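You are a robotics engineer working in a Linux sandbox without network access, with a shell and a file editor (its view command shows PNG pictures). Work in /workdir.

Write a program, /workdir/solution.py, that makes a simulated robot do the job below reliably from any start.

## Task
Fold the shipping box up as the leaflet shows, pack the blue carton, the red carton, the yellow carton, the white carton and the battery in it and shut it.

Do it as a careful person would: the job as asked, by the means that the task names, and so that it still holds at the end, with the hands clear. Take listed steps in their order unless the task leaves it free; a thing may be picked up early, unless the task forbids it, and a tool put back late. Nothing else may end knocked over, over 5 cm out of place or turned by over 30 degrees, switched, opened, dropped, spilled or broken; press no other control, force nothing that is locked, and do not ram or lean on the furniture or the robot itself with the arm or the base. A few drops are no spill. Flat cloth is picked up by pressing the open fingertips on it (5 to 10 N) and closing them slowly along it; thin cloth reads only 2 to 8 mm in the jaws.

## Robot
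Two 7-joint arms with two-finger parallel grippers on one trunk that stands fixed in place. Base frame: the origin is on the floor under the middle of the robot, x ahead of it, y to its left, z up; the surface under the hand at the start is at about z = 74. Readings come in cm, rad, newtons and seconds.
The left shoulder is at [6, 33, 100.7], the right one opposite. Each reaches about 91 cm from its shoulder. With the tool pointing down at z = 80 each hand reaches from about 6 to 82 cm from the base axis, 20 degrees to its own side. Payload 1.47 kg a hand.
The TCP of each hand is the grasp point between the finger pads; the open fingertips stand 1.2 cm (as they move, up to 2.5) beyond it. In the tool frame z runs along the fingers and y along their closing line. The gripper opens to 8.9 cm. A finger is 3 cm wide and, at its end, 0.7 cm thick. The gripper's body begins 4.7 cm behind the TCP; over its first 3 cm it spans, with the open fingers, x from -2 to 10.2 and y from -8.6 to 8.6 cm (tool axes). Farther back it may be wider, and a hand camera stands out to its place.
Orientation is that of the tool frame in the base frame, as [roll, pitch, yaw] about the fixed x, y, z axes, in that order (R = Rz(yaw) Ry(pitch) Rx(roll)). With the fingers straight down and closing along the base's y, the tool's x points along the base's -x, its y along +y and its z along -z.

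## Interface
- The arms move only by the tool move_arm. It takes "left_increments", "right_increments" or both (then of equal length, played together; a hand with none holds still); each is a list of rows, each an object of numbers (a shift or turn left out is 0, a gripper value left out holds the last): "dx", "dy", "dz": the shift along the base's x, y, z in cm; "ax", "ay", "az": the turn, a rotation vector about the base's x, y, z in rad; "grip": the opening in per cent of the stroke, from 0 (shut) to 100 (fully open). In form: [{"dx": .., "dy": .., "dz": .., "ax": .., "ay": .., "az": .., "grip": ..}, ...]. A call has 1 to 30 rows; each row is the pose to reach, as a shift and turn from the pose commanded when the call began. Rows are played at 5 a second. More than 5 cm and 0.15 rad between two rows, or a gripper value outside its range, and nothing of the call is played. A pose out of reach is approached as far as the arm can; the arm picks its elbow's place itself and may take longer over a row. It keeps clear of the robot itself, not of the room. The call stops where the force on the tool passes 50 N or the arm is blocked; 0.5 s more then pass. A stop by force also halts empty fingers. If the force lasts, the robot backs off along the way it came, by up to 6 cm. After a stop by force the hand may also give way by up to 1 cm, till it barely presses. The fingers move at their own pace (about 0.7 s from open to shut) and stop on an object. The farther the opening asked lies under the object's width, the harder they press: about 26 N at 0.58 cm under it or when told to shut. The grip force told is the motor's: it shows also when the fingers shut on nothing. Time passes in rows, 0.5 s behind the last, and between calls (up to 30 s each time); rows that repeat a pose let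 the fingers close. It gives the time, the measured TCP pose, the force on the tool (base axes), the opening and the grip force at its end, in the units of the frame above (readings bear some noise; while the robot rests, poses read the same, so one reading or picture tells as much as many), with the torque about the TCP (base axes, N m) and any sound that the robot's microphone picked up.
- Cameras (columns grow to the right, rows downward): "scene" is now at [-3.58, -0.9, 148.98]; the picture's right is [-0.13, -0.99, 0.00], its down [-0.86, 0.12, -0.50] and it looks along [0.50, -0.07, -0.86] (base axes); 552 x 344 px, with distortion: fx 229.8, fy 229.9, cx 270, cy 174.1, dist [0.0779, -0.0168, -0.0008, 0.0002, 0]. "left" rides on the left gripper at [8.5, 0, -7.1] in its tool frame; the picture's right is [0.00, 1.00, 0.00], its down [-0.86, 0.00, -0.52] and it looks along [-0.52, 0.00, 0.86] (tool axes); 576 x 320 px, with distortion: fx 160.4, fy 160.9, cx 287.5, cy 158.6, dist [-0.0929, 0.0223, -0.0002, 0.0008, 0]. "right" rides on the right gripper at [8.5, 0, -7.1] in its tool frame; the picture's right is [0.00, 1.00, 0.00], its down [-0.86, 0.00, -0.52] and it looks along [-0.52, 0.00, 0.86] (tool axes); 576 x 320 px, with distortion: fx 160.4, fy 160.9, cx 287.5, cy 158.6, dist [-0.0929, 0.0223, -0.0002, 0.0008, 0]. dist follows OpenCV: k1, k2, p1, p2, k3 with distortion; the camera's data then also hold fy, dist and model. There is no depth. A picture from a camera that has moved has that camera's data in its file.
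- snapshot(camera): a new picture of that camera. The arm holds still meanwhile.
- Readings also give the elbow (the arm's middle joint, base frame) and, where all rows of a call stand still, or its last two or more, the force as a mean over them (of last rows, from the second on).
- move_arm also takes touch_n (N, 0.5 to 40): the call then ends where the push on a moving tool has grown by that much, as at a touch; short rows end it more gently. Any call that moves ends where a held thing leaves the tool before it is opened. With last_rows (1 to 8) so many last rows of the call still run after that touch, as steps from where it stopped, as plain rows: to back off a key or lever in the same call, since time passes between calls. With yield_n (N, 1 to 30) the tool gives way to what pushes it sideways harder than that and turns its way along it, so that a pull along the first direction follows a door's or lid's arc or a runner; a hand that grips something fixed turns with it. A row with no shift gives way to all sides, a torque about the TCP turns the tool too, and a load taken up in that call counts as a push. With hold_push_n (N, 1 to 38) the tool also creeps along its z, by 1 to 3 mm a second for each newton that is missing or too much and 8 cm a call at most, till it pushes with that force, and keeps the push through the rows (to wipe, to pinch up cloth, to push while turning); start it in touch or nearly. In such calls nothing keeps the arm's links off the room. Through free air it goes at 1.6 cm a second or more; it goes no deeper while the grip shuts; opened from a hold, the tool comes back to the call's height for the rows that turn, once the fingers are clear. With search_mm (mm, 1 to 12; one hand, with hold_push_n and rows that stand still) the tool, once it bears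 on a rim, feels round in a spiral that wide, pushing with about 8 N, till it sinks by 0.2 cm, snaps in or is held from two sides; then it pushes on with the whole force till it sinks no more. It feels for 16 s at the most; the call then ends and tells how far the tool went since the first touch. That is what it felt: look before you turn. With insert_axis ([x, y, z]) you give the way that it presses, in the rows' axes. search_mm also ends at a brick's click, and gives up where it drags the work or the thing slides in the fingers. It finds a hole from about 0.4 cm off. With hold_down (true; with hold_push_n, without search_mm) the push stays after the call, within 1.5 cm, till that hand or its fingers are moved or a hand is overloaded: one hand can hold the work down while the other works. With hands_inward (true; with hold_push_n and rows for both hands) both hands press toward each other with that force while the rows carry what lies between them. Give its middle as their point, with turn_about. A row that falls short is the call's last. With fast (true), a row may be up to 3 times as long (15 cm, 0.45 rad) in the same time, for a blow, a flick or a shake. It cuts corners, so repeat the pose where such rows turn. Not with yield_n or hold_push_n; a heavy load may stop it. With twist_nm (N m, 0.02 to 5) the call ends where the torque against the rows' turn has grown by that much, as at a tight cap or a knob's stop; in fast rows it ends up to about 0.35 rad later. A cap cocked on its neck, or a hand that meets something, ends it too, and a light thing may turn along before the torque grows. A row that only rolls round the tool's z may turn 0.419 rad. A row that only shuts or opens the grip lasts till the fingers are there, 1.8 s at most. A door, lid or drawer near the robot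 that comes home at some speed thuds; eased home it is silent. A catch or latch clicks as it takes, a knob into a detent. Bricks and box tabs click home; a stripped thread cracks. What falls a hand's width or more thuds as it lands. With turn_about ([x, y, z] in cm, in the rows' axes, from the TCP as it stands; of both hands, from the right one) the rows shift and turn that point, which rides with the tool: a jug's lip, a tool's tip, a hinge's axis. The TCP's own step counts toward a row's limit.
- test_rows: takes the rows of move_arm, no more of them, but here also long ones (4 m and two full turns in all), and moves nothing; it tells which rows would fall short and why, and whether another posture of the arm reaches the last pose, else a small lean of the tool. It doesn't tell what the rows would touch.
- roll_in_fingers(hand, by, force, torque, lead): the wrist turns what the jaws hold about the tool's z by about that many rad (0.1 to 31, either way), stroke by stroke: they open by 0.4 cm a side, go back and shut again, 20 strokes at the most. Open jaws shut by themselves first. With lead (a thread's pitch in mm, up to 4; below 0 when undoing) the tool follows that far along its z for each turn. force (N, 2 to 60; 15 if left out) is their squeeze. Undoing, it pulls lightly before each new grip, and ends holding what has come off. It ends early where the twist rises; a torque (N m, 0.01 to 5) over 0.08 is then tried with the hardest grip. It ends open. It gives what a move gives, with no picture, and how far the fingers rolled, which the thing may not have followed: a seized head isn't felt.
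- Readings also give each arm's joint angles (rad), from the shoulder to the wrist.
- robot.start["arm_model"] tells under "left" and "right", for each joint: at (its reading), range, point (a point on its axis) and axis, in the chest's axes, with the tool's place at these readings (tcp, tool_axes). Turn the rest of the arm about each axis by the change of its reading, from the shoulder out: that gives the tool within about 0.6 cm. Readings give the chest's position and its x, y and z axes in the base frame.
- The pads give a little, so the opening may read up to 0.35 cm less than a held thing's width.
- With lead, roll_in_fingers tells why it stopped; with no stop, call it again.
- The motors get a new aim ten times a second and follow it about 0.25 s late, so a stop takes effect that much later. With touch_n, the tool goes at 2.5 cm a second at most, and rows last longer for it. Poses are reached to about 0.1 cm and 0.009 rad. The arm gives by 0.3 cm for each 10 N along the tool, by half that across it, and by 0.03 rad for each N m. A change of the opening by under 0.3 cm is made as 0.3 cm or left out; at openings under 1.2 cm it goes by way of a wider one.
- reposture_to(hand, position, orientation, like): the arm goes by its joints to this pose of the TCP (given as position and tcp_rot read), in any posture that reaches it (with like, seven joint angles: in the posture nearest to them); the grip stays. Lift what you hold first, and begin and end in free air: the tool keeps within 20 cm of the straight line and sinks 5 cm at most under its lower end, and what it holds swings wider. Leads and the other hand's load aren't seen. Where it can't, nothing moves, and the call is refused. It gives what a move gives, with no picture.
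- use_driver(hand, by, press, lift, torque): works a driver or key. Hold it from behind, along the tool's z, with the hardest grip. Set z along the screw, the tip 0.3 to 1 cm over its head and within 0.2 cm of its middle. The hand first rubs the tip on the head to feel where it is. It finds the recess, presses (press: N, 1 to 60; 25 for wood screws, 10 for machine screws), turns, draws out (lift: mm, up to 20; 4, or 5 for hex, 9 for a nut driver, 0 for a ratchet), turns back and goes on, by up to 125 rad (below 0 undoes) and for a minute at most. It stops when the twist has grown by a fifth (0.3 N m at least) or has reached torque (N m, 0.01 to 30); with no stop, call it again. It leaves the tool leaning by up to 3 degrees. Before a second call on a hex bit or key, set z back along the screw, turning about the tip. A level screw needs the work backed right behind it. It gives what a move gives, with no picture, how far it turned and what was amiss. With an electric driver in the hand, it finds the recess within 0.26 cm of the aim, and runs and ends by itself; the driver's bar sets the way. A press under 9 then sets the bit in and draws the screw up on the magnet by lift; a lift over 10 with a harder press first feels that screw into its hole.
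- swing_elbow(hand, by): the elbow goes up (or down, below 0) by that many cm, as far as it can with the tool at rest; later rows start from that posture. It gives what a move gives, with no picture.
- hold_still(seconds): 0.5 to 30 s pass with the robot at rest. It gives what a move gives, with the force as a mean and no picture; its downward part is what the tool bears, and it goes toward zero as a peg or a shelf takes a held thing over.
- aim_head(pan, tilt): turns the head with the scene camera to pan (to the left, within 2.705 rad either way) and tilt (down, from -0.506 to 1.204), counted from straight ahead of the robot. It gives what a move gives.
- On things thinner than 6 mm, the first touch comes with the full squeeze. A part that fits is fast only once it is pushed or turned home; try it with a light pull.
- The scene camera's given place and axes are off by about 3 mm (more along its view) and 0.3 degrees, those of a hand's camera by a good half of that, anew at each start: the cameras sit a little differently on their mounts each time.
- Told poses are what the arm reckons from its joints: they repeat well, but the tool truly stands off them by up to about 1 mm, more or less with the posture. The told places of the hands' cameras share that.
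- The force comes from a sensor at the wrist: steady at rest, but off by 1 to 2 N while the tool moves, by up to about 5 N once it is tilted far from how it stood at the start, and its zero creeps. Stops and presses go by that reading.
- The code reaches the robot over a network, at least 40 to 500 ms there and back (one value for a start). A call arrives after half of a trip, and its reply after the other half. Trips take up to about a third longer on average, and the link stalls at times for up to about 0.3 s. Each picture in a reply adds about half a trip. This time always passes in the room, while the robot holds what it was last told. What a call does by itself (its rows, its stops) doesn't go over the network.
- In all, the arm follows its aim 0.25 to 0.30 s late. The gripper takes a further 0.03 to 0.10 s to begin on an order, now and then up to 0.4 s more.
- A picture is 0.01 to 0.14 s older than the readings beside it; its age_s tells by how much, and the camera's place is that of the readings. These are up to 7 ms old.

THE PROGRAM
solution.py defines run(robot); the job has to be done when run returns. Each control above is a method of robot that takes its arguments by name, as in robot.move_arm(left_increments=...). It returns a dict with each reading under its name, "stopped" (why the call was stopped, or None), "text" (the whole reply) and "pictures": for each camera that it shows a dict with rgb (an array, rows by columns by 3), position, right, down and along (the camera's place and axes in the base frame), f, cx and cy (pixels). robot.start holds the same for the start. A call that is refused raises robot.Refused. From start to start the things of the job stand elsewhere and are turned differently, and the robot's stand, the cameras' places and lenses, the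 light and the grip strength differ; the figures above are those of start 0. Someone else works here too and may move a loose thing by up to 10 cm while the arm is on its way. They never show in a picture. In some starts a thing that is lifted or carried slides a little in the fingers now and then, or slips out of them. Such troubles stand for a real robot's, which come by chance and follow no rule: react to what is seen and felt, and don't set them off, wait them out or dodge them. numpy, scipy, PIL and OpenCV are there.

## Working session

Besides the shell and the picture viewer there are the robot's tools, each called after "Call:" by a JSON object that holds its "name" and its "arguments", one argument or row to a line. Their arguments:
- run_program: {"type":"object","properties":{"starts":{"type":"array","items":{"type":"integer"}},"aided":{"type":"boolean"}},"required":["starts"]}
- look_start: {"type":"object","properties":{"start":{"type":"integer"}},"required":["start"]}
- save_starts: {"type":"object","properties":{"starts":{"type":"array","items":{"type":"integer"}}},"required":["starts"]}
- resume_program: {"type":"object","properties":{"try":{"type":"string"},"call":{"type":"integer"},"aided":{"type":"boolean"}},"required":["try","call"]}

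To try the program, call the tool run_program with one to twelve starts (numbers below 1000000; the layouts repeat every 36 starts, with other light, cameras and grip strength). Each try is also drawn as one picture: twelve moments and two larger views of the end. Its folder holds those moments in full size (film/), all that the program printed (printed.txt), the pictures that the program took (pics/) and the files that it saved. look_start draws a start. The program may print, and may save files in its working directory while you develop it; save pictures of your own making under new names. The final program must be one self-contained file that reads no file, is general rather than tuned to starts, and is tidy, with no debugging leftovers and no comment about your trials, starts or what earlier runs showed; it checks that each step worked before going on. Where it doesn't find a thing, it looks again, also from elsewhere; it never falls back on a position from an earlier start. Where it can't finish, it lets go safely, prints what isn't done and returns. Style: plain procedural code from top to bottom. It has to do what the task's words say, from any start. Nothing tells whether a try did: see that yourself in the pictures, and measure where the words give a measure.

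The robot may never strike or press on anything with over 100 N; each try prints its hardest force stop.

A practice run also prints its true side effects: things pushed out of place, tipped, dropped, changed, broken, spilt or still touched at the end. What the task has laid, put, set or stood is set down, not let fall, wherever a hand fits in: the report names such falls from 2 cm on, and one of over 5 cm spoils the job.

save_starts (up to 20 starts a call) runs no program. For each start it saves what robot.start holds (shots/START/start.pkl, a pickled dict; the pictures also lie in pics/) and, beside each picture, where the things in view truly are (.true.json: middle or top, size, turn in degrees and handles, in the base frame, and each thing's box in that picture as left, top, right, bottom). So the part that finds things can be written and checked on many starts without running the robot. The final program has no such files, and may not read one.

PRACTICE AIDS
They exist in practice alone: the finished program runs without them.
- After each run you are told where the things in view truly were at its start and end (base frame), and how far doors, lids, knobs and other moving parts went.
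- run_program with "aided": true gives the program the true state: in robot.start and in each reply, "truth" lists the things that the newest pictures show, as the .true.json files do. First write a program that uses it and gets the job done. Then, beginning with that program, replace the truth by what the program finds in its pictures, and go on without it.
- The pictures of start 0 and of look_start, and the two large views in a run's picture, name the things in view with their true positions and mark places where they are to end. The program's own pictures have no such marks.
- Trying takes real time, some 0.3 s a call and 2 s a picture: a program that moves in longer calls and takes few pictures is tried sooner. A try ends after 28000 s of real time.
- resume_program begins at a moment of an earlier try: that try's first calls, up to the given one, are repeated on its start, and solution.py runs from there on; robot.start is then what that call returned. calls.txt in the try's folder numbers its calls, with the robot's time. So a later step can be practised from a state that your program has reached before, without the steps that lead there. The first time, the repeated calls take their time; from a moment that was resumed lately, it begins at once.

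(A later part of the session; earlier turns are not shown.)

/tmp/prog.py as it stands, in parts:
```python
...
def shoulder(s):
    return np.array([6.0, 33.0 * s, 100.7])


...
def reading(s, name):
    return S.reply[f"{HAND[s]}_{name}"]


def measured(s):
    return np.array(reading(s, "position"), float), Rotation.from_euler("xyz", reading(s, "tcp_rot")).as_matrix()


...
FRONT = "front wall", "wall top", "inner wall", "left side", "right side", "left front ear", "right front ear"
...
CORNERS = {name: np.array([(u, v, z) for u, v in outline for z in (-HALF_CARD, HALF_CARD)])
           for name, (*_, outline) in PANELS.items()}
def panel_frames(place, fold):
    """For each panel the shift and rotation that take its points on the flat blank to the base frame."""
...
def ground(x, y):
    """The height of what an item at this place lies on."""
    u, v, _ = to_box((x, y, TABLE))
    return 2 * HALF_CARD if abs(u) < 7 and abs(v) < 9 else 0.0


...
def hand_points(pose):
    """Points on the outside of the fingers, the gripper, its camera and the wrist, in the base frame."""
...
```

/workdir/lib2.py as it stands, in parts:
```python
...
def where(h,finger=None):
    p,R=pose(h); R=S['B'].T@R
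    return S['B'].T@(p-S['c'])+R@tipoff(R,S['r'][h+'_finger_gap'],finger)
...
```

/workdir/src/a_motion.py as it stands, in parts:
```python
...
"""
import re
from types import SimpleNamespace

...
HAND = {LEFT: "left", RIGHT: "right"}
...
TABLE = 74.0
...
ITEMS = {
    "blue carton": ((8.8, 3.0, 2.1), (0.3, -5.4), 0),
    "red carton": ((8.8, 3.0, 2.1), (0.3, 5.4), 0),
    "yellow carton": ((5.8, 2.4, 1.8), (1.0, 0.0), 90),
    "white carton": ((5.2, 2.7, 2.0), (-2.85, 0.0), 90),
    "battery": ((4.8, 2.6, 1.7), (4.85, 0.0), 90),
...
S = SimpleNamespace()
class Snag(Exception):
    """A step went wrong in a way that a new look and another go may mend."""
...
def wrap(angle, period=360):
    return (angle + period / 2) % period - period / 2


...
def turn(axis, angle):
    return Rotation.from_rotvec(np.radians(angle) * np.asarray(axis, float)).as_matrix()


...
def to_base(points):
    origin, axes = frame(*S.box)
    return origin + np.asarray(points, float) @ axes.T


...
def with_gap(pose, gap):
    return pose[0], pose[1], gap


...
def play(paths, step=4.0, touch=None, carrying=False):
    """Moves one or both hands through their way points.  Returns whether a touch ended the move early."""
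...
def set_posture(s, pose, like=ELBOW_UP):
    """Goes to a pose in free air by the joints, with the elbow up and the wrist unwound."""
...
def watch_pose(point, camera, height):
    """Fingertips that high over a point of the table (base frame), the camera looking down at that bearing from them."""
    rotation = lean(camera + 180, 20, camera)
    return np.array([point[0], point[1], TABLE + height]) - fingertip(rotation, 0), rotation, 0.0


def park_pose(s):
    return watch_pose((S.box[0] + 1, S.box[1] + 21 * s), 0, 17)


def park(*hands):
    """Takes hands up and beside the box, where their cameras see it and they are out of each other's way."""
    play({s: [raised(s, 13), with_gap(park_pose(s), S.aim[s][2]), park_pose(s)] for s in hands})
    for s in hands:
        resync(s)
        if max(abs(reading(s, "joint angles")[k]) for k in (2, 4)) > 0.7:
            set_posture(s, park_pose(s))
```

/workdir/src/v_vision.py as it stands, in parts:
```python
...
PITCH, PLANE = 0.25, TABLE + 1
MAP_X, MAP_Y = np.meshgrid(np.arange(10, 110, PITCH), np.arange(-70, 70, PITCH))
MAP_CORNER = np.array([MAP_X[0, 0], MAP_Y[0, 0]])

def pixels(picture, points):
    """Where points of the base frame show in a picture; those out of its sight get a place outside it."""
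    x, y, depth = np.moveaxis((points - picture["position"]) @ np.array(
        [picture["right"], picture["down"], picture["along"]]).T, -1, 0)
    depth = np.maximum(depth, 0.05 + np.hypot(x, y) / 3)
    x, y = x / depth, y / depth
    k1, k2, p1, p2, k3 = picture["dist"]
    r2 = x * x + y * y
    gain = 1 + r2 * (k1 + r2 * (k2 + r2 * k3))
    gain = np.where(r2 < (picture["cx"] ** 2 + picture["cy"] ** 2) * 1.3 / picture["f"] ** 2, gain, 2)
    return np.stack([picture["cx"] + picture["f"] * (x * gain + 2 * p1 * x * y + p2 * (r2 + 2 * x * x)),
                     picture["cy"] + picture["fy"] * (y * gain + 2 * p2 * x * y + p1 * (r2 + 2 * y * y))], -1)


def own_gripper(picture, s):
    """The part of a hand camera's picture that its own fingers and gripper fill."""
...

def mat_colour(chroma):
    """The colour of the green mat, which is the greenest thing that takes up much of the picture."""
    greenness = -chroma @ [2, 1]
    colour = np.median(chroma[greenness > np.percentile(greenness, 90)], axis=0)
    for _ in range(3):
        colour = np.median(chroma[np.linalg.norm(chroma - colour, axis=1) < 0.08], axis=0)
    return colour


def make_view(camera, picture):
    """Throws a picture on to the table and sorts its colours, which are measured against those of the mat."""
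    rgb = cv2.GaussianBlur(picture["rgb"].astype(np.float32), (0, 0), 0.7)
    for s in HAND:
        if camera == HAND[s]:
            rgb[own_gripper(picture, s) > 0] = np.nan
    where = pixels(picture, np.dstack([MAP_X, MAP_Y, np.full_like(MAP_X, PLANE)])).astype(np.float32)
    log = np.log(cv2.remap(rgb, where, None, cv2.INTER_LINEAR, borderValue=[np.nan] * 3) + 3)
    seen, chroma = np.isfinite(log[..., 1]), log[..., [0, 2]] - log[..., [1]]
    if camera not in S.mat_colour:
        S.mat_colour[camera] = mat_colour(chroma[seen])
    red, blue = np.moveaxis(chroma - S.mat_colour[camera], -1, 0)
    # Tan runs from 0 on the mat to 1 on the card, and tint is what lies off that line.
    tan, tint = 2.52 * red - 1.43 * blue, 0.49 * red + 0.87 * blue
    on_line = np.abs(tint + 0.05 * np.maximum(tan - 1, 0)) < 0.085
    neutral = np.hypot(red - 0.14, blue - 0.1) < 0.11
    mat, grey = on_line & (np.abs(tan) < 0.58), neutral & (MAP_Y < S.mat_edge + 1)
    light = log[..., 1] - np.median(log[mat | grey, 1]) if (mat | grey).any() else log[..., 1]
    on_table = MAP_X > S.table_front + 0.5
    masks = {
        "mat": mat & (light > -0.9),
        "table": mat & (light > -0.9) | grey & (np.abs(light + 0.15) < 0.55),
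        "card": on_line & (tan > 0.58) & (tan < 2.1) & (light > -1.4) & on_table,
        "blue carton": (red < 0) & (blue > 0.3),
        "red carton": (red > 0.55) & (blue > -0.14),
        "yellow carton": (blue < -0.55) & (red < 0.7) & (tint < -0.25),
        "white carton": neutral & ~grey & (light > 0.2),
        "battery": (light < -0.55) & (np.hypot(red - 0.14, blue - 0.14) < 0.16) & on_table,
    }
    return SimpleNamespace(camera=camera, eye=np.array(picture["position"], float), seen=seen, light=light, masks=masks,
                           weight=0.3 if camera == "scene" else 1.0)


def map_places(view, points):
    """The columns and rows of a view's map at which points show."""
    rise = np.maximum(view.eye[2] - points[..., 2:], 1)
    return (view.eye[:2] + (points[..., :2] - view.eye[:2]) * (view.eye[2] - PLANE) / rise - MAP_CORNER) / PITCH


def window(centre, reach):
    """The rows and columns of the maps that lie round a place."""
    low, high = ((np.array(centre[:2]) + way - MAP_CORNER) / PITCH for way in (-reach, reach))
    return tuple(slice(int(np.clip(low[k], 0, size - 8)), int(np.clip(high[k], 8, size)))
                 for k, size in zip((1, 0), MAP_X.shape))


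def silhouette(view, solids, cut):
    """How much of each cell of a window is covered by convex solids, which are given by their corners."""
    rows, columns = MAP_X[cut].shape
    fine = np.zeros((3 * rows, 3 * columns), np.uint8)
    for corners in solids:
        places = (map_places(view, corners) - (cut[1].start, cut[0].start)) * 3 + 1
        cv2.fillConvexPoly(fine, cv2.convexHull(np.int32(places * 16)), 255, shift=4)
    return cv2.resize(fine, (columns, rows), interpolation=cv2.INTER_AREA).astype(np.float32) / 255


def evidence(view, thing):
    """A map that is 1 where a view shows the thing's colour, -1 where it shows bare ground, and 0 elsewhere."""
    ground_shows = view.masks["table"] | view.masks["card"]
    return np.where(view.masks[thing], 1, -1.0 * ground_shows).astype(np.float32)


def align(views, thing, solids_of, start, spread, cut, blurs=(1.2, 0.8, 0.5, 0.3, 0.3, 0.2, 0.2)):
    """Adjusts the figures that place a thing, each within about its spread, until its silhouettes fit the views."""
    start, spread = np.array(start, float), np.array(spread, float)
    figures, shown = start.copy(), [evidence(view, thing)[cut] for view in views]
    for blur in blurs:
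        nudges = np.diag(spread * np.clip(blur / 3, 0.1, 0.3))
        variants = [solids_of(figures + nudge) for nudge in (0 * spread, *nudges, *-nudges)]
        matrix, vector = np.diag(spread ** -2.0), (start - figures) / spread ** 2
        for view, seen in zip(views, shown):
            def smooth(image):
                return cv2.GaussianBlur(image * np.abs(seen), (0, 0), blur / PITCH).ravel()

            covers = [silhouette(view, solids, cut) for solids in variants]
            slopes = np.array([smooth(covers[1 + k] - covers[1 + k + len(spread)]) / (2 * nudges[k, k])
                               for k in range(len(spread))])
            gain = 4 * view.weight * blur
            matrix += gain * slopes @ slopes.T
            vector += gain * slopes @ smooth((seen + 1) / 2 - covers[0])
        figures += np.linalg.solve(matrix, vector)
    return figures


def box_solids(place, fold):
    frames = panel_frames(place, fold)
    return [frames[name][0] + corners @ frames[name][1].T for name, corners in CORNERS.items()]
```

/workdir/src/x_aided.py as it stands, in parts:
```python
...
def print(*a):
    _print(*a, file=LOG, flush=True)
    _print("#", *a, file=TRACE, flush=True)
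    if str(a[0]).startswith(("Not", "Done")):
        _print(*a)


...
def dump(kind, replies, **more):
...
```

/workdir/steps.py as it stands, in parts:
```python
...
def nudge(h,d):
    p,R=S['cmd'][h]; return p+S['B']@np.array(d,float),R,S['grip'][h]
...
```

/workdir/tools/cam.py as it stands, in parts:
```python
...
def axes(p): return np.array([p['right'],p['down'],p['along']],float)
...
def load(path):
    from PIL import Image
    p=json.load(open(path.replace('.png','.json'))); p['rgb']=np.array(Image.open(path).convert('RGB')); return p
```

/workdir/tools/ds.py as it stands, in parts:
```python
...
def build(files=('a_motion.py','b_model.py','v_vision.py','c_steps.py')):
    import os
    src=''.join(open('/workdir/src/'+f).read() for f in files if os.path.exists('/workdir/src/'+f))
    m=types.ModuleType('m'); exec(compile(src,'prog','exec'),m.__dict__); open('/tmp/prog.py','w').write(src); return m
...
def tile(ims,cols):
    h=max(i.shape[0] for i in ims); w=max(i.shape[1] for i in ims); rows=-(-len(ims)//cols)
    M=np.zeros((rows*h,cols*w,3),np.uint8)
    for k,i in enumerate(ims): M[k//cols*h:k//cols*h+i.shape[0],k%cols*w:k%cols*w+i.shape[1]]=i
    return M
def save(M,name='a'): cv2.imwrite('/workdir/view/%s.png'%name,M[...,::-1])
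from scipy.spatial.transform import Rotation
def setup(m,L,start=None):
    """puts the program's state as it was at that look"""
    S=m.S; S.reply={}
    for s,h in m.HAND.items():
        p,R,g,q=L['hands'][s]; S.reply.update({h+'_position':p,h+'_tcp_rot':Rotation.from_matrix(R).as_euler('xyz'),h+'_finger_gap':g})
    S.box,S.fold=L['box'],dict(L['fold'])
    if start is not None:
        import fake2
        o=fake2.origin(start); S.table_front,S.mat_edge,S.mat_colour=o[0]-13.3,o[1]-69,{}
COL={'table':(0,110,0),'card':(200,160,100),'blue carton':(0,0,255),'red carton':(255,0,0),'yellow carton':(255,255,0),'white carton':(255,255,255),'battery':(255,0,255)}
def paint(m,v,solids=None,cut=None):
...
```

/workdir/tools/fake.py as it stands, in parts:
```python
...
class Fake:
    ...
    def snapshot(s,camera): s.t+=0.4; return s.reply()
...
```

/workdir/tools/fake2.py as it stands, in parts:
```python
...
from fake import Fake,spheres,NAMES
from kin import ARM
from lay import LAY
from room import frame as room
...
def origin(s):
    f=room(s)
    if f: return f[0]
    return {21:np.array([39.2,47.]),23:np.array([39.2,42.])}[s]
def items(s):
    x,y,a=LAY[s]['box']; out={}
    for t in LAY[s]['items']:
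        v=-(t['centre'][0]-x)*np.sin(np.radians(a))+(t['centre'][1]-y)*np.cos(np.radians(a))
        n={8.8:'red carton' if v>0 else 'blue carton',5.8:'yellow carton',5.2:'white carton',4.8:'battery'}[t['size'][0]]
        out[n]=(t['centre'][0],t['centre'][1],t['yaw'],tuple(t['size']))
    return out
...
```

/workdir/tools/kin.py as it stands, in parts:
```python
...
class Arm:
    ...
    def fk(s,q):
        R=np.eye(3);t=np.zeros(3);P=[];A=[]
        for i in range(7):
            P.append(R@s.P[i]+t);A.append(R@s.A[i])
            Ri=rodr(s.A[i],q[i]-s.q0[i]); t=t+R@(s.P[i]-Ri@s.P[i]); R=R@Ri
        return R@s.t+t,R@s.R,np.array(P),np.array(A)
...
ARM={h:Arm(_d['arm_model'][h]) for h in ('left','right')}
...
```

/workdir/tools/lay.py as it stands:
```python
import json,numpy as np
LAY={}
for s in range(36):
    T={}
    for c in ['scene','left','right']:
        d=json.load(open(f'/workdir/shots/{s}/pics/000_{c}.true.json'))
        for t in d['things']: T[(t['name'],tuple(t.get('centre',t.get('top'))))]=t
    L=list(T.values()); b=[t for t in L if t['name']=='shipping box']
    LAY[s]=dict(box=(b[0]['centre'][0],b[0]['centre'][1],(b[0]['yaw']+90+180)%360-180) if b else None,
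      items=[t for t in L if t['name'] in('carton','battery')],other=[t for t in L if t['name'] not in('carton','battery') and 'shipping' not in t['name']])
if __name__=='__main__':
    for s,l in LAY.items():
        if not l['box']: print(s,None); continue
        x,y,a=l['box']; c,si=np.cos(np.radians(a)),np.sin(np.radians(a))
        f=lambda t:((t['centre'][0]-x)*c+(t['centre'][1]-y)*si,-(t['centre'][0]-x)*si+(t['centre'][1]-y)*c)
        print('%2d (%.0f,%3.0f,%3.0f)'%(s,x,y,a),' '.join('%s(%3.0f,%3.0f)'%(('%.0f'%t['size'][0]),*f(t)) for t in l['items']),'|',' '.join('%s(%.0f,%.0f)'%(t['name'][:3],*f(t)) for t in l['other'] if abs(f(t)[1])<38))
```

```bash
cd /workdir; export OMP_NUM_THREADS=1; python - <<'E'
p='/workdir/src/a_motion.py'; t=open(p).read()
t=t.replace("    return Rotation.from_rotvec(np.radians(angle) * np.asarray(axis, float)).as_matrix()","    return cv2.Rodrigues(np.radians(angle) * np.asarray(axis, float))[0]")
open(p,'w').write(t)
p='/workdir/src/v_vision.py'; t=open(p).read()
t=t.replace('''def silhouette(view, solids, cut):
    """How much of each cell of a window is covered by convex solids, which are given by their corners."""
    rows, columns = MAP_X[cut].shape
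    fine = np.zeros((3 * rows, 3 * columns), np.uint8)
    for corners in solids:
        places = (map_places(view, corners) - (cut[1].start, cut[0].start)) * 3 + 1
        cv2.fillConvexPoly(fine, cv2.convexHull(np.int32(places * 16)), 255, shift=4)
    return cv2.resize(fine, (columns, rows), interpolation=cv2.INTER_AREA).astype(np.float32) / 255
''','''def draw(view, solids, cut, fineness=1):
    """A window of a view's map that tells by number which convex solid shows where.  Solids are given by corners."""
    image = np.zeros(np.multiply(MAP_X[cut].shape, fineness), np.uint8)
    for number, corners in enumerate(solids, 1):
        places = (map_places(view, corners) - (cut[1].start, cut[0].start) + 0.5) * fineness - 0.5
        cv2.fillConvexPoly(image, cv2.convexHull(np.int32(places * 16)), number, shift=4)
    return image


def silhouette(view, solids, cut):
    """How much of each cell of a window the solids cover."""
    covered = np.minimum(draw(view, solids, cut, 3), 1) * np.uint8(9)
    return cv2.resize(covered, MAP_X[cut].shape[::-1], interpolation=cv2.INTER_AREA).astype(np.float32) / 9
''')
t+='''

def likeness(views, fold, cut):
    """How well a folding of the box explains the views: by its outline, and by the light and dark of its panels."""
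    solids, total = sorted(box_solids(S.box, fold), key=lambda corners: corners[:, 2].mean()), np.zeros(2)
    for view in views:
        panels, card = draw(view, solids, cut), view.masks["card"][cut]
        outline = (card & (panels > 0)).sum() - (view.masks["table"][cut] & (panels > 0)).sum()
        sums, counts = np.bincount(panels[card], view.light[cut][card]), np.bincount(panels[card])
        total += view.weight * PITCH ** 2 * np.array([outline, (sums ** 2 / np.maximum(counts, 1)).sum()])
    return total
'''
open(p,'w').write(t)
E
cat > tools/v2.py <<'E'
import sys,time; sys.path.insert(0,'/workdir/tools')
from ds import *
np.set_printoptions(precision=1,suppress=True,linewidth=200)
m=build(); S=m.S
KEY={'left front ear':'left front ear','right front ear':'right front ear','left back ear':'left back ear','right back ear':'right back ear'}
R=[]
for d in sorted(glob.glob('/workdir/runs/05[26]_start*')):
    st=int(d.split('/')[3][9:])
    for f in sorted(glob.glob(d+'/look*.pkl')):
        L=pickle.load(open(f,'rb'))
        if L['tag']=='survey':
            setup(m,L,st); [m.make_view(c,p) for c,p in L['pictures'].items()]
        k=[v for k,v in KEY.items() if k in L['tag']]
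        if not k or L['kind']!='box': continue
        k=k[0]
        if not any(t['name'].endswith(k) for t in L['truth']): continue
        setup(m,L); V=[m.make_view(c,p) for c,p in L['pictures'].items() if not L['holder'] or c!=m.HAND[L['holder'][0]]]
        S.box=tuple(np.array(S.box)+np.r_[np.random.randn(3)*[.15,.15,.4],0])
        cut=m.window(m.to_base((5,0,0)),30); A=np.arange(0,131,8)
        sc=np.array([m.likeness(V,{**S.fold,k:a},cut) for a in A]); R.append((L['fold'][k],sc,f[14:],k))
pickle.dump(R,open('/tmp/ears.pkl','wb'))
for w in (0,2,4,8,1000):
    e=np.array([(t,A[(sc@[1,w]).argmax()],(sc@[1,w])[A>=80].max()-(sc@[1,w])[A<=56].max()) for t,sc,*_ in R]); up=e[:,0]>60
    print(w,len(e),up.sum(),'err',np.percentile(abs(e[:,0]-e[:,1]),[50,90,100]),'margin folded',np.percentile(e[up,2],[0,10,50]),'open',np.percentile(e[~up,2],[100,90,50]))
E
python tools/v2.py
```

```text
0 64 40 err [27.8 87.7 96.9] margin folded [-0.7 -0.3  0. ] open [ 0.  0. -1.]
2 64 40 err [ 1.1  7.8 14.9] margin folded [0.7 1.9 5.1] open [ -2.2  -5.7 -11.3]
4 64 40 err [ 1.1  7.8 14.9] margin folded [ 1.5  3.9 10.5] open [ -4.2 -11.4 -21.8]
8 64 40 err [ 1.1  7.8 14.9] margin folded [ 3.   7.7 21.1] open [ -8.1 -22.9 -41.9]
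1000 64 40 err [ 1.1  7.8 14.9] margin folded [ 199.2  924.3 2499.8] open [ -994.4 -2182.9 -4706.5]
```

```bash
cd /workdir; export OMP_NUM_THREADS=1; python - <<'E'
p='/workdir/src/v_vision.py'; t=open(p).read()
t=t[:t.index("def align(")]
t=t.replace('''    on_table = MAP_X > S.table_front + 0.5
''','''    on_table = MAP_X > S.table_front + 1.2
''').replace('''    return SimpleNamespace(camera=camera, eye=np.array(picture["position"], float), seen=seen, light=light, masks=masks,
                           weight=0.3 if camera == "scene" else 1.0)
''','''    eye = np.array(picture["position"], float)
    return SimpleNamespace(camera=camera, eye=eye, axes=picture_axes(picture), seen=seen, light=light, masks=masks,
                           weight=(picture["f"] / (eye[2] - TABLE) / 5.5) ** 2)
''').replace('''def pixels(picture, points):''','''def picture_axes(picture):
    return np.array([picture["right"], picture["down"], picture["along"]], float)


def pixels(picture, points):''').replace('''np.moveaxis((points - picture["position"]) @ np.array(
        [picture["right"], picture["down"], picture["along"]]).T, -1, 0)''','''np.moveaxis((points - picture["position"]) @ picture_axes(picture).T, -1, 0)''')
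t=t.replace('''    rgb = cv2.GaussianBlur(picture["rgb"]''','''    shift, rotation = mount_error(picture_axes(picture), S.mount[camera])
    picture = {**picture, "position": picture["position"] + shift,
               **dict(zip(("right", "down", "along"), picture_axes(picture) @ rotation.T))}
    rgb = cv2.GaussianBlur(picture["rgb"]''').replace('''def make_view(''','''def mount_error(axes, error):
    """A camera's shift and rotation in the base frame, from shifts along and turns about its own axes."""
    return error[:3] @ axes, turn(error[3:] @ axes, 1)


def make_view(''')
t+='''def align(views, thing, solids_of, start, spread, cut):
    """Adjusts the figures that place a thing, each within about its spread, until its silhouettes fit the views."""
    start, spread = np.array(start, float), np.array(spread, float)
    figures, shown = start.copy(), [evidence(view, thing)[cut] for view in views]
    for blur in (1.2, 0.8, 0.5, 0.3, 0.3, 0.2, 0.2):
        nudges = np.diag(np.maximum(spread * blur / 3, np.minimum(spread, 0.1)))
        matrix, vector = np.diag(spread ** -2.0), (start - figures) / spread ** 2
        for view, seen in zip(views, shown):
            def cover(nudge):
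                return silhouette(view, solids_of(figures + nudge, view), cut)

            def smooth(image):
                return cv2.GaussianBlur(image * np.abs(seen), (0, 0), blur / PITCH).ravel()

            slopes = np.array([smooth(cover(nudge) - cover(-nudge)) / (2 * nudge.sum()) for nudge in nudges])
            gain = 4 * view.weight * blur
            matrix += gain * slopes @ slopes.T
            vector += gain * slopes @ smooth((seen + 1) / 2 - cover(0))
        figures += np.linalg.solve(matrix, vector)
    return figures


def halo(cover):
    """The cells that lie just outside a silhouette."""
    distance = ndimage.distance_transform_edt(cover < 0.5) * PITCH
    return (distance > 0.5) & (distance < 1.6)


def search(views, thing, solids_at, centre, size, yaws, count=1):
    """The likeliest places (x, y, yaw) of a thing, found by sliding its silhouettes at a centre over the maps."""
    cut = window(centre, size)
    anchor = np.round((np.array(centre[:2]) - MAP_CORNER) / PITCH).astype(int) - (cut[1].start, cut[0].start)
    shown, scores = [min(view.weight, 1) ** 0.5 * evidence(view, thing) for view in views], []
    for yaw in yaws:
        covers = [silhouette(view, solids_at(*centre[:2], yaw), cut) for view in views]
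        patterns = [cover / cover.sum() - halo(cover) / halo(cover).sum() / 2 for cover in covers]
        scores.append(sum(cv2.filter2D(seen, -1, pattern, anchor=tuple(anchor), borderType=cv2.BORDER_CONSTANT)
                          for seen, pattern in zip(shown, patterns)))
    best, places = np.max(scores, axis=0), []
    for _ in range(count):
        cell = np.unravel_index(best.argmax(), best.shape)
        places.append((MAP_X[cell], MAP_Y[cell], yaws[np.argmax([score[cell] for score in scores])]))
        best[np.hypot(MAP_X - MAP_X[cell], MAP_Y - MAP_Y[cell]) < 5] = -np.inf
    return places


def shares(view, thing, solids, cut):
    """The shares of a silhouette that show the thing and bare ground, and the same of the cells just outside it."""
    cover, seen = silhouette(view, solids, cut), evidence(view, thing)[cut]
    return [(seen[cells] == value).sum() / max(1, cells.sum()) for cells in (cover > 0.5, halo(cover)) for value in (1, -1)]


# ---------------------------------------------------------------- looking

LEVELS = np.arange(1, 24)


def look(*cameras):
    """Views from new pictures.  The space through which they show the table is noted as free."""
    views = [make_view(camera, S.robot.snapshot(camera=camera)["pictures"][camera]) for camera in cameras]
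    for view in views:
        bare = cv2.morphologyEx(np.uint8(view.masks["table"]), cv2.MORPH_CLOSE, np.ones((4, 4)))
        bare = cv2.erode(bare, np.ones((3, 3)))
        for free, height in zip(S.free, LEVELS[LEVELS < view.eye[2] - TABLE - 3]):
            places = map_places(view, np.dstack([MAP_X, MAP_Y, np.full_like(MAP_X, TABLE + height)]))
            free |= cv2.remap(bare, np.float32(places), None, cv2.INTER_NEAREST) > 0
    return views


def clutter_heights(cells):
    """How high anything may stand at these places, for all that the pictures so far have shown."""
    heights = np.cumprod(~S.free, axis=0).sum(0) * (MAP_X > S.table_front + 2)
    heights = np.float32(np.where(heights > 0, heights + 0.5, 0))
    return cv2.remap(heights, np.float32((cells - MAP_CORNER) / PITCH), None, cv2.INTER_NEAREST)


def box_solids(place, fold):
    frames = panel_frames((*place[:3], 0), fold)
    return [frames[name][0] + corners @ frames[name][1].T for name, corners in CORNERS.items()]


def box_window():
    return window(to_base((7, 0, 0)), 32)


def likeness(views, fold):
    """How well a folding of the box explains the views: by its outline, and by the light and dark of its panels."""
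    solids, cut, total = sorted(box_solids(S.box, fold), key=lambda corners: corners[:, 2].mean()), box_window(), 0
    for view in views:
        panels, card = draw(view, solids, cut), view.masks["card"][cut]
        outline = (card & (panels > 0)).sum() - (view.masks["table"][cut] & (panels > 0)).sum()
        sums, counts = np.bincount(panels[card], view.light[cut][card]), np.bincount(panels[card])
        total += view.weight * PITCH ** 2 * (outline + 4 * (sums ** 2 / np.maximum(counts, 1)).sum())
    return total


def read_creases(views, creases):
    """Finds the angles of these creases.  Where the views leave one open, it stays as it was expected."""
    expected = np.array([S.fold[name] for name in creases])

    def merit(angles):
        return likeness(views, {**S.fold, **dict(zip(creases, angles))}) - np.minimum(abs(angles - expected) / 15, 1).sum()

    best = max([expected, *map(np.array, itertools.product(range(0, 131, 10), repeat=len(creases)))], key=merit)
    best = max((best + step for step in itertools.product((0, -3, 3, -6, 6), repeat=len(creases))), key=merit)
    S.fold.update(zip(creases, np.maximum(best, 0)))


def fit_box(views):
    """Refines the box's place, with the angles of the panels that stand free.  Returns whether it fits the views."""
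    locked = FRONT if S.fold["wall top"] > 70 else ()
    free = [name for name, angle in S.fold.items() if angle > 12 and name not in locked and "ear" not in name]

    def solids_of(figures, _=None):
        return box_solids(figures, {**S.fold, **dict(zip(free, figures[3:]))})

    start = [*S.box[:3], *[S.fold[name] for name in free]]
    figures = align(views, "card", solids_of, start, [1, 1, 2] + [3] * len(free), box_window())
    S.box = (*figures[:3], 0.0)
    S.fold.update(zip(free, figures[3:]))
    card, table, card_beside, _ = np.average([shares(view, "card", solids_of(figures), box_window()) for view in views],
                                             axis=0, weights=[view.weight for view in views])
    return card > 0.2 and table < 0.025 * card and card_beside < 0.06


def find_box(views, yaws):
    """Searches the views for the box, wherever it has got to."""
    for _ in range(2):
        S.box = (*search(views, "card", lambda *place: box_solids(place, S.fold), S.box, 40, yaws)[0], 0.0)
        yaws = S.box[2] + np.arange(-6, 7, 3)


def look_at_box(*creases):
    """Finds out where the box and the loose items are now, and how far these creases are bent."""
    for _ in range(2):
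        views = look("scene", *[HAND[s] for s in HAND if not S.holder or s != S.holder[0]])
        before = S.box, dict(S.fold)
        for go in range(3):
            if go == 2:
                S.box, S.fold = before[0], dict(before[1])
                find_box(views, S.box[2] + np.arange(-40, 41, 8))
            for group in creases:
                read_creases(views, group)
            if fit_box(views):
                for name in ITEMS:
                    if name not in S.packed:
                        track_item(views, name)
                return
        S.box, S.fold = before
    raise Snag("the box does not look as it should")


def item_solids(name, x, y, yaw, heights=(0, 1)):
    size = ITEMS[name][0]
    corners = np.array(list(itertools.product((-0.5, 0.5), (-0.5, 0.5), heights))) * size
    return [corners @ turn(Z, yaw).T + (x, y, TABLE + ground(x, y))]


def fit_item(views, name, place):
    """Refines a guess at an item's place, and notes it if the views bear it out."""
    cut = window(place, 10)
    place = align(views, name, lambda figures, _: item_solids(name, *figures), place[:3], [1.5, 1.5, 15], cut)
    item, bare, item_beside, bare_beside = np.transpose([shares(view, name, item_solids(name, *place), cut) for view in views])
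    if ((item > 0.42) & (item_beside < 0.15) & (bare_beside > 0.4)).any() and bare.max() < 0.45:
        S.items[name] = (*place, ITEMS[name][0])
        return True
    return False


def track_item(views, name):
    """Returns whether the views show an item.  One that is merely hidden is taken to lie where it lay."""
    if name in S.items:
        place = S.items[name][:3]
        if fit_item(views, name, place):
            return True
        if max(shares(view, name, item_solids(name, *place), window(place, 10))[1] for view in views) < 0.4:
            return False
        del S.items[name]
    guesses = search(views, name, lambda *place: item_solids(name, *place, (0.5,)), S.box, 8, np.arange(0, 180, 15), 3)
    return any(fit_item(views, name, guess) for guess in guesses)


def find_table(view):
    """Notes the table's front edge and the right edge of the mat, beyond which the table is grey."""
    mat = ndimage.binary_opening(view.masks["mat"], np.ones((12, 12)))
    stretch = (view.eye[2] - TABLE) / (view.eye[2] - PLANE)
    S.table_front, S.mat_edge = view.eye[:2] + stretch * ([MAP_X[mat].min(), MAP_Y[mat].min()] - view.eye[:2])


def calibrate(views):
    """Finds how the cameras truly sit on their mounts, from views of the flat blank at two turns of each wrist."""
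    cameras = list(S.mount)

    def solids_of(figures, view):
        shift, rotation = mount_error(view.axes, figures[3:].reshape(-1, 6)[cameras.index(view.camera)])
        return [view.eye + (corners - view.eye - shift) @ rotation for corners in box_solids(figures, S.fold)]

    spread = np.ravel([np.array([1, 1, 1.7, 1, 1, 1]) * (0.3 if camera == "scene" else 0.17) for camera in cameras])
    figures = align(views, "card", solids_of, [*S.box[:3], *0 * spread], [1, 1, 2, *spread], box_window())
    S.box, S.mount = (*figures[:3], 0.0), dict(zip(cameras, figures[3:].reshape(-1, 6)))


def survey():
    """Finds the table, the blank and the items, and calibrates the cameras."""
    find_table(make_view("scene", S.robot.start["pictures"]["scene"]))
    views = [make_view(camera, picture) for camera, picture in S.robot.start["pictures"].items()]
    find_box(views, np.arange(-80, 81, 8))
    play({s: with_gap(S.aim[s], 0) for s in HAND})
    for s in HAND:
        set_posture(s, park_pose(s))
    views = look("scene", "left", "right")
    find_box(views, S.box[2] + np.arange(-16, 17, 4))
    fit_box(views)
    for s in HAND:
        middle = to_base((4, 0, 0))
        play({s: watch_pose((middle[0], middle[1] + 8 * s), -90 * s, 17)})
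        views += look(HAND[s])
        park(s)
    calibrate(views)
    look_at_box()
    S.blank = np.array(S.box)
    S.free[:, draw(SimpleNamespace(eye=1e4 * Z), box_solids(S.box, S.fold), np.s_[0:, 0:]) > 0] = True
'''
open(p,'w').write(t)
p='/workdir/src/a_motion.py'; t=open(p).read()
t=t.replace("import re\n","import itertools\nimport re\n")
open(p,'w').write(t)
E
sed -i 's/S.table_front,S.mat_edge,S.mat_colour=o\[0\]-13.3,o\[1\]-69,{}/S.table_front,S.mat_edge,S.mat_colour=o[0]-13.3,o[1]-69,{}; S.mount={c:np.zeros(6) for c in ("scene","left","right")}/' tools/ds.py
cat > tools/v3.py <<'E'
import sys,time; sys.path.insert(0,'/workdir/tools')
from ds import *
import fake2
from lay import LAY
np.set_printoptions(precision=1,suppress=True,linewidth=200)
m=build(); S=m.S
for st in map(int,sys.argv[1:]):
    R=pickle.load(open(f'/workdir/shots/{st}/start.pkl','rb')); S.reply=R; t=time.time()
    S.table_front,S.mat_edge,S.mat_colour,S.mount=0,-np.inf,{},{c:np.zeros(6) for c in ("scene","left","right")}
    S.box,S.fold,S.items=(50,0,0,0),{k:0 for k in m.PANELS},{}
    m.find_table(m.make_view('scene',R['pictures']['scene']))
    V=[m.make_view(c,p) for c,p in R['pictures'].items()]
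    m.find_box(V,np.arange(-80,81,8)); b0=np.array(S.box[:3]); ok=m.fit_box(V); o=fake2.origin(st); T=fake2.items(st); out=[]
    for n in m.ITEMS:
        if m.track_item(V,n): e=np.subtract(S.items[n][:3],T[n][:3]); out.append('%.1f/%.0f'%(np.hypot(*e[:2]),m.wrap(e[2],180)))
        else: out.append('--')
    print(st,np.array([S.table_front,S.mat_edge])-o+[13.3,69],b0-LAY[st]['box'],S.box[:3]-np.array(LAY[st]['box']),ok,*out,'%.0fs'%(time.time()-t),flush=True)
E
(python tools/v3.py $(seq 0 17) > /tmp/o1 2>&1 & python tools/v3.py $(seq 18 35) > /tmp/o2 2>&1; wait; cat /tmp/o1 /tmp/o2)
```

```text
0 [-0.3  0.1] [-0.1  0.2 -1. ] [-0.   0.   0.1] True 0.1/-0 0.0/1 0.0/-1 0.2/1 -- 3s
1 [0.7 1.3] [0.5 0.  1. ] [-0.1 -0.2 -0.1] True 0.0/-1 0.2/1 0.1/0 57.2/-12 -- 3s
2 [0.7 0.1] [ 0.1 -0.1  1. ] [-0.3 -0.   0. ] True 0.2/-1 0.3/-1 0.2/-2 0.1/0 75.7/23 3s
3 [ 1.3 -0.2] [ 0.5 -0.4  1. ] [ 0.  -0.2 -0.2] True 0.4/0 0.3/1 0.3/0 0.1/4 -- 3s
4 [0.5 0.8] [0.  0.2 1. ] [0.  0.2 0.1] True 0.3/-0 0.2/-0 0.2/1 0.2/-0 -- 3s
5 [0.2 0.1] [-0.2 -0.1  1. ] [-0.5 -0.1 -0.1] True 0.2/-1 0.4/0 0.4/-0 0.1/-2 -- 3s
6 [0.6 0.7] [ 0.2  0.  -1. ] [ 0.1 -0.2  0.2] True 0.5/2 0.2/1 0.3/-0 0.2/-2 -- 3s
7 [ 0.3 -0.1] [0.1 0.1 0. ] [-0.  -0.1 -0.3] True 0.2/-1 0.2/2 0.2/2 0.1/6 -- 3s
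8 [-0.   0.3] [0. 0. 1.] [-0.2 -0.   0.4] True 0.2/2 0.1/-0 0.2/-1 0.2/1 0.3/-4 3s
9 [0.4 0.7] [0.1 0.  1. ] [ 0.  -0.  -0.3] True 0.5/-0 0.2/0 0.1/-1 0.4/-0 -- 3s
10 [0.6 0.1] [ 0.  0. -1.] [-0.2 -0.2  0.3] True 0.3/1 0.2/-0 0.3/-6 -- -- 4s
11 [ 0.4 -0.2] [ 0.2 -0.3  1. ] [ 0.1 -0.1  0.3] True 0.1/0 0.0/0 0.2/-0 0.2/-0 -- 4s
12 [0.6 0.1] [0.7 0.3 0. ] [ 0.2  0.3 -0.2] True 0.3/1 0.4/1 0.2/1 0.8/3 -- 4s
13 [ 0.5 -0.6] [ 0.  -0.3  1. ] [-0.2 -0.1 -0.3] True 0.3/-2 0.1/-1 0.3/-2 0.2/2 -- 4s
14 [ 0.8 -0.9] [ 0.4 -0.1 -1. ] [-0.  -0.3  0.5] True 0.6/1 0.3/-0 0.6/-0 0.2/-6 -- 4s
15 [ 0.4 -0.3] [ 0.2 -0.2  0. ] [ 0.  -0.2  0.4] True 0.1/0 0.3/0 0.2/-1 0.2/1 -- 4s
16 [1.1 0.2] [ 0.4 -0.1  0. ] [ 0.2 -0.1 -0.1] True 0.3/-1 0.4/0 0.4/4 0.4/3 71.1/2 4s
17 [0.3 0.6] [ 0.1 -0.1 -1. ] [-0.1 -0.3 -0.5] True 0.3/0 0.3/-1 0.1/0 0.1/-3 68.9/-42 4s
18 [0.7 0.3] [ 0.2  0.1 -1. ] [ 0.  -0.  -0.1] True 0.1/-0 0.2/0 0.1/0 0.2/-3 -- 3s
19 [0.4 0.7] [0.  0.2 1. ] [ 0.  -0.1 -0.2] True 0.1/-0 0.0/1 0.0/1 0.3/3 -- 3s
20 [0.2 0.2] [ 0.3  0.1 -1. ] [ 0.1  0.1 -0.5] True 0.2/-0 0.1/-1 0.1/2 0.3/-2 -- 3s
21 [0.2 0.7] [-0.   0.2 -1. ] [-0.1 -0.  -0.2] True 0.0/-0 0.2/0 0.2/1 0.2/-2 -- 3s
22 [0.5 0.8] [ 0.  -0.1  0. ] [-0.1 -0.2 -0.6] True 0.1/-1 0.2/-0 0.0/1 0.2/1 -- 3s
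23 [ 0.5 -3.9] [ 0.1  0.5 -1. ] [-0.   0.1 -0.3] True 0.2/0 0.4/-0 0.3/-3 0.3/3 0.3/2 3s
24 [ 1.3 -0.6] [ 0.5 -0.2  1. ] [0.3 0.  0.1] True 0.3/0 0.2/1 0.2/-0 -- -- 3s
25 [ 0.3 -0.2] [ 0.2  0.  -1. ] [ 0.  -0.1 -0.4] True 0.2/-0 0.1/0 0.2/3 0.2/2 0.1/0 3s
26 [ 0.5 -0.2] [-0.  -0.2  0. ] [-0.4 -0.3 -0.1] True 0.5/0 0.2/-1 0.4/-0 0.2/2 0.5/-10 3s
27 [ 0.6 -0.2] [ 0.2 -0.4  0. ] [-0.  -0.3 -0.2] True 0.3/0 0.3/-1 0.4/-0 0.3/1 -- 3s
28 [0.7 0.1] [ 0.4  0.2 -1. ] [ 0.2  0.  -0. ] True 0.2/-0 0.1/-0 0.1/-3 0.2/-0 -- 4s
29 [0.6 0.4] [ 0.4 -0.   1. ] [-0.   0.  -0.3] True 0.1/-3 0.0/0 0.3/0 0.1/3 0.0/2 4s
30 [0.2 0. ] [ 0.1 -0.4  1. ] [ 0.  -0.3  0.1] True 0.4/-1 0.1/0 0.3/2 0.2/1 0.2/3 4s
31 [ 0.5 -0.4] [-0.  -0.2  0. ] [-0.  -0.1  0.3] True 0.3/0 0.0/0 0.3/-2 0.1/-0 -- 4s
32 [0.2 0.5] [0.  0.1 1. ] [-0.1  0.1  0.4] True 0.1/1 0.2/-0 0.2/3 0.2/-2 0.1/7 3s
33 [0.4 0.8] [0.1 0.2 0. ] [-0.1  0.1  0.1] True 0.1/-4 0.2/-0 0.3/-1 0.1/0 -- 4s
34 [-0.3  0.4] [ 0.2  0.5 -1. ] [ 0.   0.3 -0. ] True 0.1/-0 0.4/-1 0.2/-1 0.5/-1 -- 4s
35 [ 0.1 -0.4] [-0.2 -0.3  0. ] [-0.3 -0.   0. ] False 0.1/-0 0.1/0 0.3/-0 0.2/-2 -- 4s
```

```bash
cd /workdir; export OMP_NUM_THREADS=1; cat > /tmp/b.py <<'E'
import sys,time; sys.path.insert(0,'/workdir/tools')
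from ds import *
import fake2
m=build(); S=m.S; ims=[]
def crop(p,v,it,name):
    uv=m.pixels(p,np.array([*it[:2],75])).astype(int); r=int(p['f']*4.5/np.linalg.norm(p['position']-[*it[:2],75]))
    c=cv2.getRectSubPix(np.ascontiguousarray(p['rgb']),(2*r,2*r),tuple(map(float,uv)))
    cut=m.window(it,4.5)
    return np.vstack([cv2.resize(c,(120,120),interpolation=cv2.INTER_CUBIC),cv2.resize(paint(m,v,m.item_solids(name,*it[:3]),cut),(120,120),interpolation=0)])
for run,st in ((56,4),(56,16),(56,32),(56,25),(56,9),(56,7)):
    L=look(run,st,2); setup(m,L,st); it=fake2.items(st)['battery']
    for c,p in L['pictures'].items():
        v=m.make_view(c,p)
        if c!='right': ims.append(crop(p,v,it,'battery'))
for run,st in ((56,4),(56,16),(56,32),(56,25)):
    L=look(run,st,2); setup(m,L,st); [m.make_view(c,p) for c,p in L['pictures'].items()]
    for f in sorted(glob.glob('/workdir/runs/%03d_start%d/look*.pkl'%(run,st))):
        L=pickle.load(open(f,'rb'))
        if L['kind']=='item' and L['name'] in('battery','white carton'):
            setup(m,L); (c,p),=L['pictures'].items(); ims.append(crop(p,m.make_view(c,p),L['items'][L['name']],L['name']))
save(tile(ims,12))
E
python /tmp/b.py
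```

```text
(no output)
```

View /workdir/view/a.png

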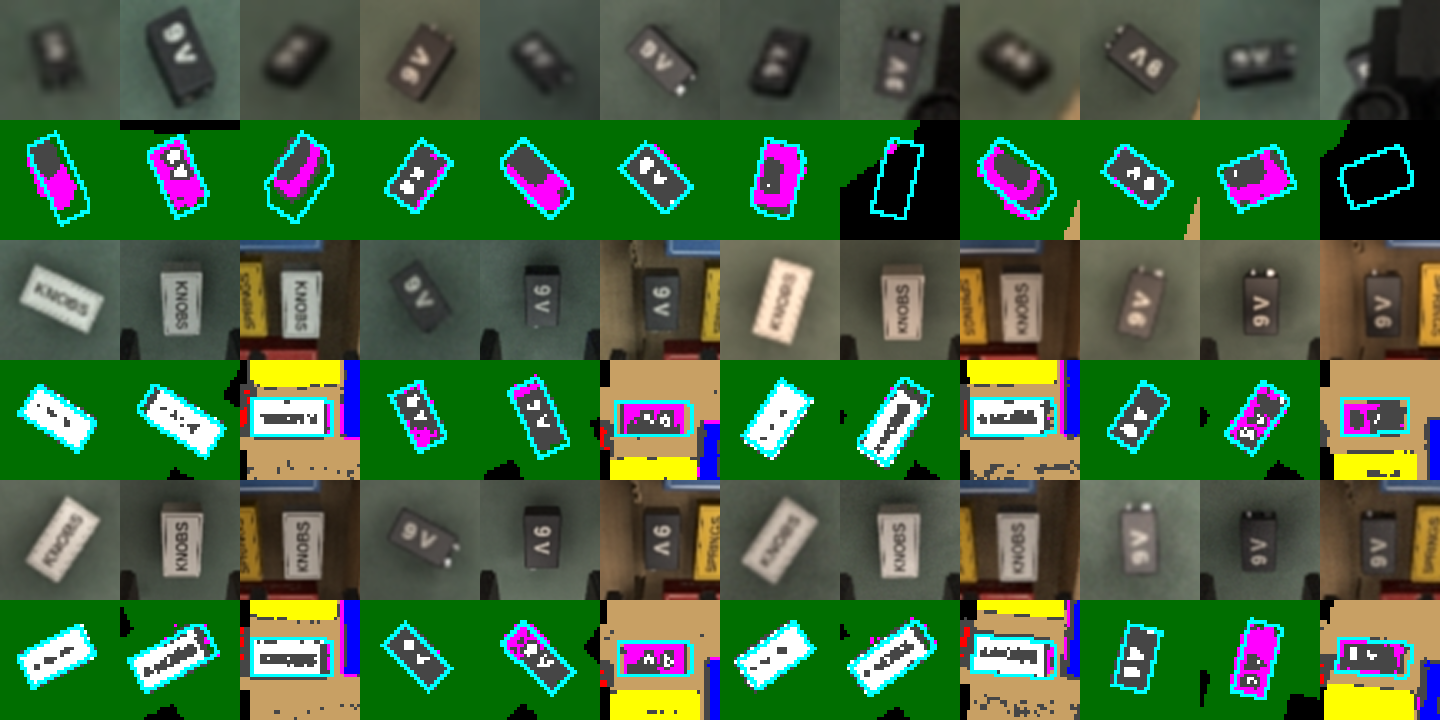

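```bash
cd /workdir; export OMP_NUM_THREADS=1; python - <<'E'
p='/workdir/src/v_vision.py'; t=open(p).read()
def rep(a,b):
    global t
    assert a in t,a
    t=t.replace(a,b,1)
rep('''def mat_colour(''','''def arm_cover(picture, s):
    """The part of a picture that an arm and its hand may fill."""
    covered = np.zeros(picture["rgb"].shape[:2], np.uint8)
    position, rotation = measured(s)
    joints = shoulder(s), np.array(reading(s, "elbow")), position - 27 * rotation[:, 2], position - 15 * rotation[:, 2]
    balls = [(point, 1.8) for point in hand_points((position, rotation, reading(s, "finger_gap")))]
    balls += [(point, radius) for a, b, radius in zip(joints, joints[1:], (10, 9, 6)) for point in np.linspace(a, b, 12)]
    for point, radius in balls:
        depth = (point - picture["position"]) @ picture["along"]
        if depth > radius:
            centre = np.int32(pixels(picture, point))
            cv2.circle(covered, centre.tolist(), int(radius * picture["f"] / depth), 1, -1)
    return covered


def mat_colour(''')
rep('''    for s in HAND:
        if camera == HAND[s]:
            rgb[own_gripper(picture, s) > 0] = np.nan
    where = pixels(picture, np.dstack([MAP_X, MAP_Y, np.full_like(MAP_X, PLANE)])).astype(np.float32)
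''','''    where = np.float32(pixels(picture, np.dstack([MAP_X, MAP_Y, np.full_like(MAP_X, PLANE)])))
    open_view = MAP_X > S.table_front + 1.2
    for s in HAND:
        if camera == HAND[s]:
            rgb[own_gripper(picture, s) > 0] = np.nan
        else:
            open_view &= cv2.remap(arm_cover(picture, s), where, None, cv2.INTER_NEAREST) == 0
''')
rep('''    neutral = np.hypot(red - 0.14, blue - 0.1) < 0.11
''','''    neutral = (np.hypot(red - 0.15, blue - 0.11) < 0.115) & open_view
''')
rep('''    on_table = MAP_X > S.table_front + 1.2
    masks = {
        "mat": mat & (light > -0.9),
        "table": mat & (light > -0.9) | grey & (np.abs(light + 0.15) < 0.55),
        "card": on_line & (tan > 0.58) & (tan < 2.1) & (light > -1.4) & on_table,
''','''    table = mat & (light > -0.9) | grey & (np.abs(light + 0.1) < 0.5)
    masks = {
        "mat": mat & table,
        "table": table,
        "card": on_line & (tan > 0.58) & (tan < 2.1) & (light > -1.4) & (MAP_X > S.table_front + 1.2),
        "neutral": neutral & ~table,
''')
rep('''        "white carton": neutral & ~grey & (light > 0.2),
        "battery": (light < -0.55) & (np.hypot(red - 0.14, blue - 0.14) < 0.16) & on_table,
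''','''        "white carton": neutral & ~table & (light > 0.2),
        "battery": neutral & ~table & (light < 0.2),
''')
old=t[t.index("def fit_item("):t.index("def find_table(")]
rep(old,'''def fit_item(views, name, place, anew=False):
    """Refines a guess at an item's place, and notes it if the views bear it out."""
    # Shade and gloss blur the line between white and black, which counts only when the item is found anew.
    cut, colour = window(place, 10), "neutral" if name in ("white carton", "battery") else name
    place = align(views, colour, lambda figures, _: item_solids(name, *figures), place[:3], [1.5, 1.5, 15], cut)
    solids = item_solids(name, *place)
    item, bare, item_beside, bare_beside = np.transpose([shares(view, colour, solids, cut) for view in views])
    plain = (item > 0.45) & (item_beside < 0.15) & (bare_beside > 0.4)
    if anew:
        plain &= [shares(view, name, solids, cut)[0] > 0.35 for view in views]
        plain &= all(np.hypot(*(place[:2] - other[:2])) > 2 for other in S.items.values())
    if not plain.any() or bare.max() > 0.45:
        return False
    S.items[name] = (*place, ITEMS[name][0])
    return True


def track_item(views, name):
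    """Returns whether the views show an item.  One that is merely hidden is taken to lie where it lay."""
    if name in S.items:
        place = S.items[name][:3]
        if fit_item(views, name, place):
            return True
        if max(shares(view, name, item_solids(name, *place), window(place, 10))[1] for view in views) < 0.4:
            return False
        del S.items[name]
    guesses = search(views, name, lambda *place: item_solids(name, *place, (0.5,)), S.box, 8, np.arange(0, 180, 15), 3)
    return any(fit_item(views, name, guess, anew=True) for guess in guesses)


''')
open(p,'w').write(t)
p='/workdir/tools/ds.py'; t=open(p).read()
rep("h+'_finger_gap':g})","h+'_finger_gap':g,h+'_elbow':ARM[h].fk(np.array(q))[2][3]})")
rep("from scipy.spatial","from kin import ARM\nfrom scipy.spatial")
open(p,'w').write(t)
E
python -c "
import sys; sys.path.insert(0,'tools')
from kin import ARM
import numpy as np
print(ARM['left'].fk(np.array([1.735, -0.386, -1.299, 2.044, -0.394, 1.234, -2.546]))[2].round(1))"
(python tools/v3.py $(seq 0 17) > /tmp/o1 2>&1 & python tools/v3.py $(seq 18 35) > /tmp/o2 2>&1; wait; cat /tmp/o1 /tmp/o2 | sed -E 's/ \[.*\] / /' | awk '{printf "%s %s %s %s %s %s %s | ", $1,$2,$3,$4,$5,$6,$7} NR%2==0{print ""}')
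```

```text
[[  6.   33.  100.7]
 [  6.   33.  100.7]
 [  7.8  43.9 127.8]
 [ 12.6  41.8 128.4]
 [ 43.   24.8 123.7]
 [ 43.   24.8 123.7]
 [ 49.3  20.6 114. ]]
0 True 0.1/-0 0.0/1 0.0/-1 0.1/-2 0.2/9 | 1 True 0.0/-1 0.2/1 0.1/0 -- -- | 
2 True 0.2/-1 0.3/-1 0.2/-2 0.2/-1 0.3/-1 | 3 True 0.4/0 0.3/1 0.3/0 0.1/-1 0.4/27 | 
4 True 0.3/-0 0.2/-0 0.2/1 0.1/0 -- | 5 True 0.2/-1 0.4/0 0.4/-0 0.2/-4 -- | 
6 True 0.5/1 0.2/1 0.3/-0 0.1/2 -- | 7 True 0.2/-1 0.2/2 0.2/2 0.1/6 0.1/-9 | 
8 True 0.2/2 0.1/-0 0.2/-1 0.2/-1 0.2/-8 | 9 True 0.5/-0 0.2/0 0.1/-1 0.2/0 0.2/13 | 
10 True 0.3/1 0.2/-0 0.3/-6 -- -- | 11 True 0.1/0 0.0/0 0.2/-0 0.0/0 -- | 
12 True 0.3/1 0.4/1 0.2/0 0.6/3 0.5/-8 | 13 True 0.2/-2 0.1/-2 0.3/-2 0.1/1 -- | 
14 True 0.6/1 0.3/-0 0.6/-0 0.3/-3 -- | 15 True 0.1/0 0.3/0 0.2/-1 0.2/2 0.3/1 | 
16 True 0.3/-1 0.4/0 0.4/4 0.2/3 -- | 17 True 0.3/0 0.3/-1 0.1/0 0.3/-2 -- | 
18 True 0.1/-0 0.2/0 0.1/0 0.2/-3 0.3/-23 | 19 True 0.1/-0 0.0/1 0.0/1 0.3/2 -- | 
20 True 0.2/-0 0.1/-1 0.1/2 0.2/-2 -- | 21 True 0.0/0 0.2/0 0.2/0 0.1/-1 -- | 
22 True 0.1/-1 0.2/-0 0.0/1 0.2/-1 0.2/-9 | 23 True 0.2/0 0.4/-0 0.3/-3 0.2/3 -- | 
24 True 0.3/0 0.2/1 0.2/-0 -- -- | 25 True 0.2/-0 0.1/0 0.2/4 0.1/1 0.1/4 | 
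26 True 0.5/0 0.2/-1 0.4/-0 0.2/2 0.5/-13 | 27 True 0.3/-0 0.3/-1 0.4/-0 0.3/-0 0.5/-9 | 
28 True 0.2/-0 0.1/-0 0.1/-3 0.1/1 0.2/-18 | 29 True 0.1/-3 0.0/0 0.3/0 0.1/1 -- | 
30 True 0.4/-1 0.1/0 0.3/2 0.1/-1 0.1/3 | 31 True 0.3/0 0.0/0 0.3/-2 0.1/-1 0.1/-6 | 
32 True 0.1/1 0.2/-0 0.2/3 0.2/-1 0.1/-2 | 33 True 0.1/-4 0.2/-0 0.3/-1 0.2/1 -- | 
34 True 0.1/-0 0.4/-1 0.2/-1 0.4/-0 0.3/2 | 35 False 0.1/-0 0.1/0 0.3/-0 0.2/-2 -- | 
```

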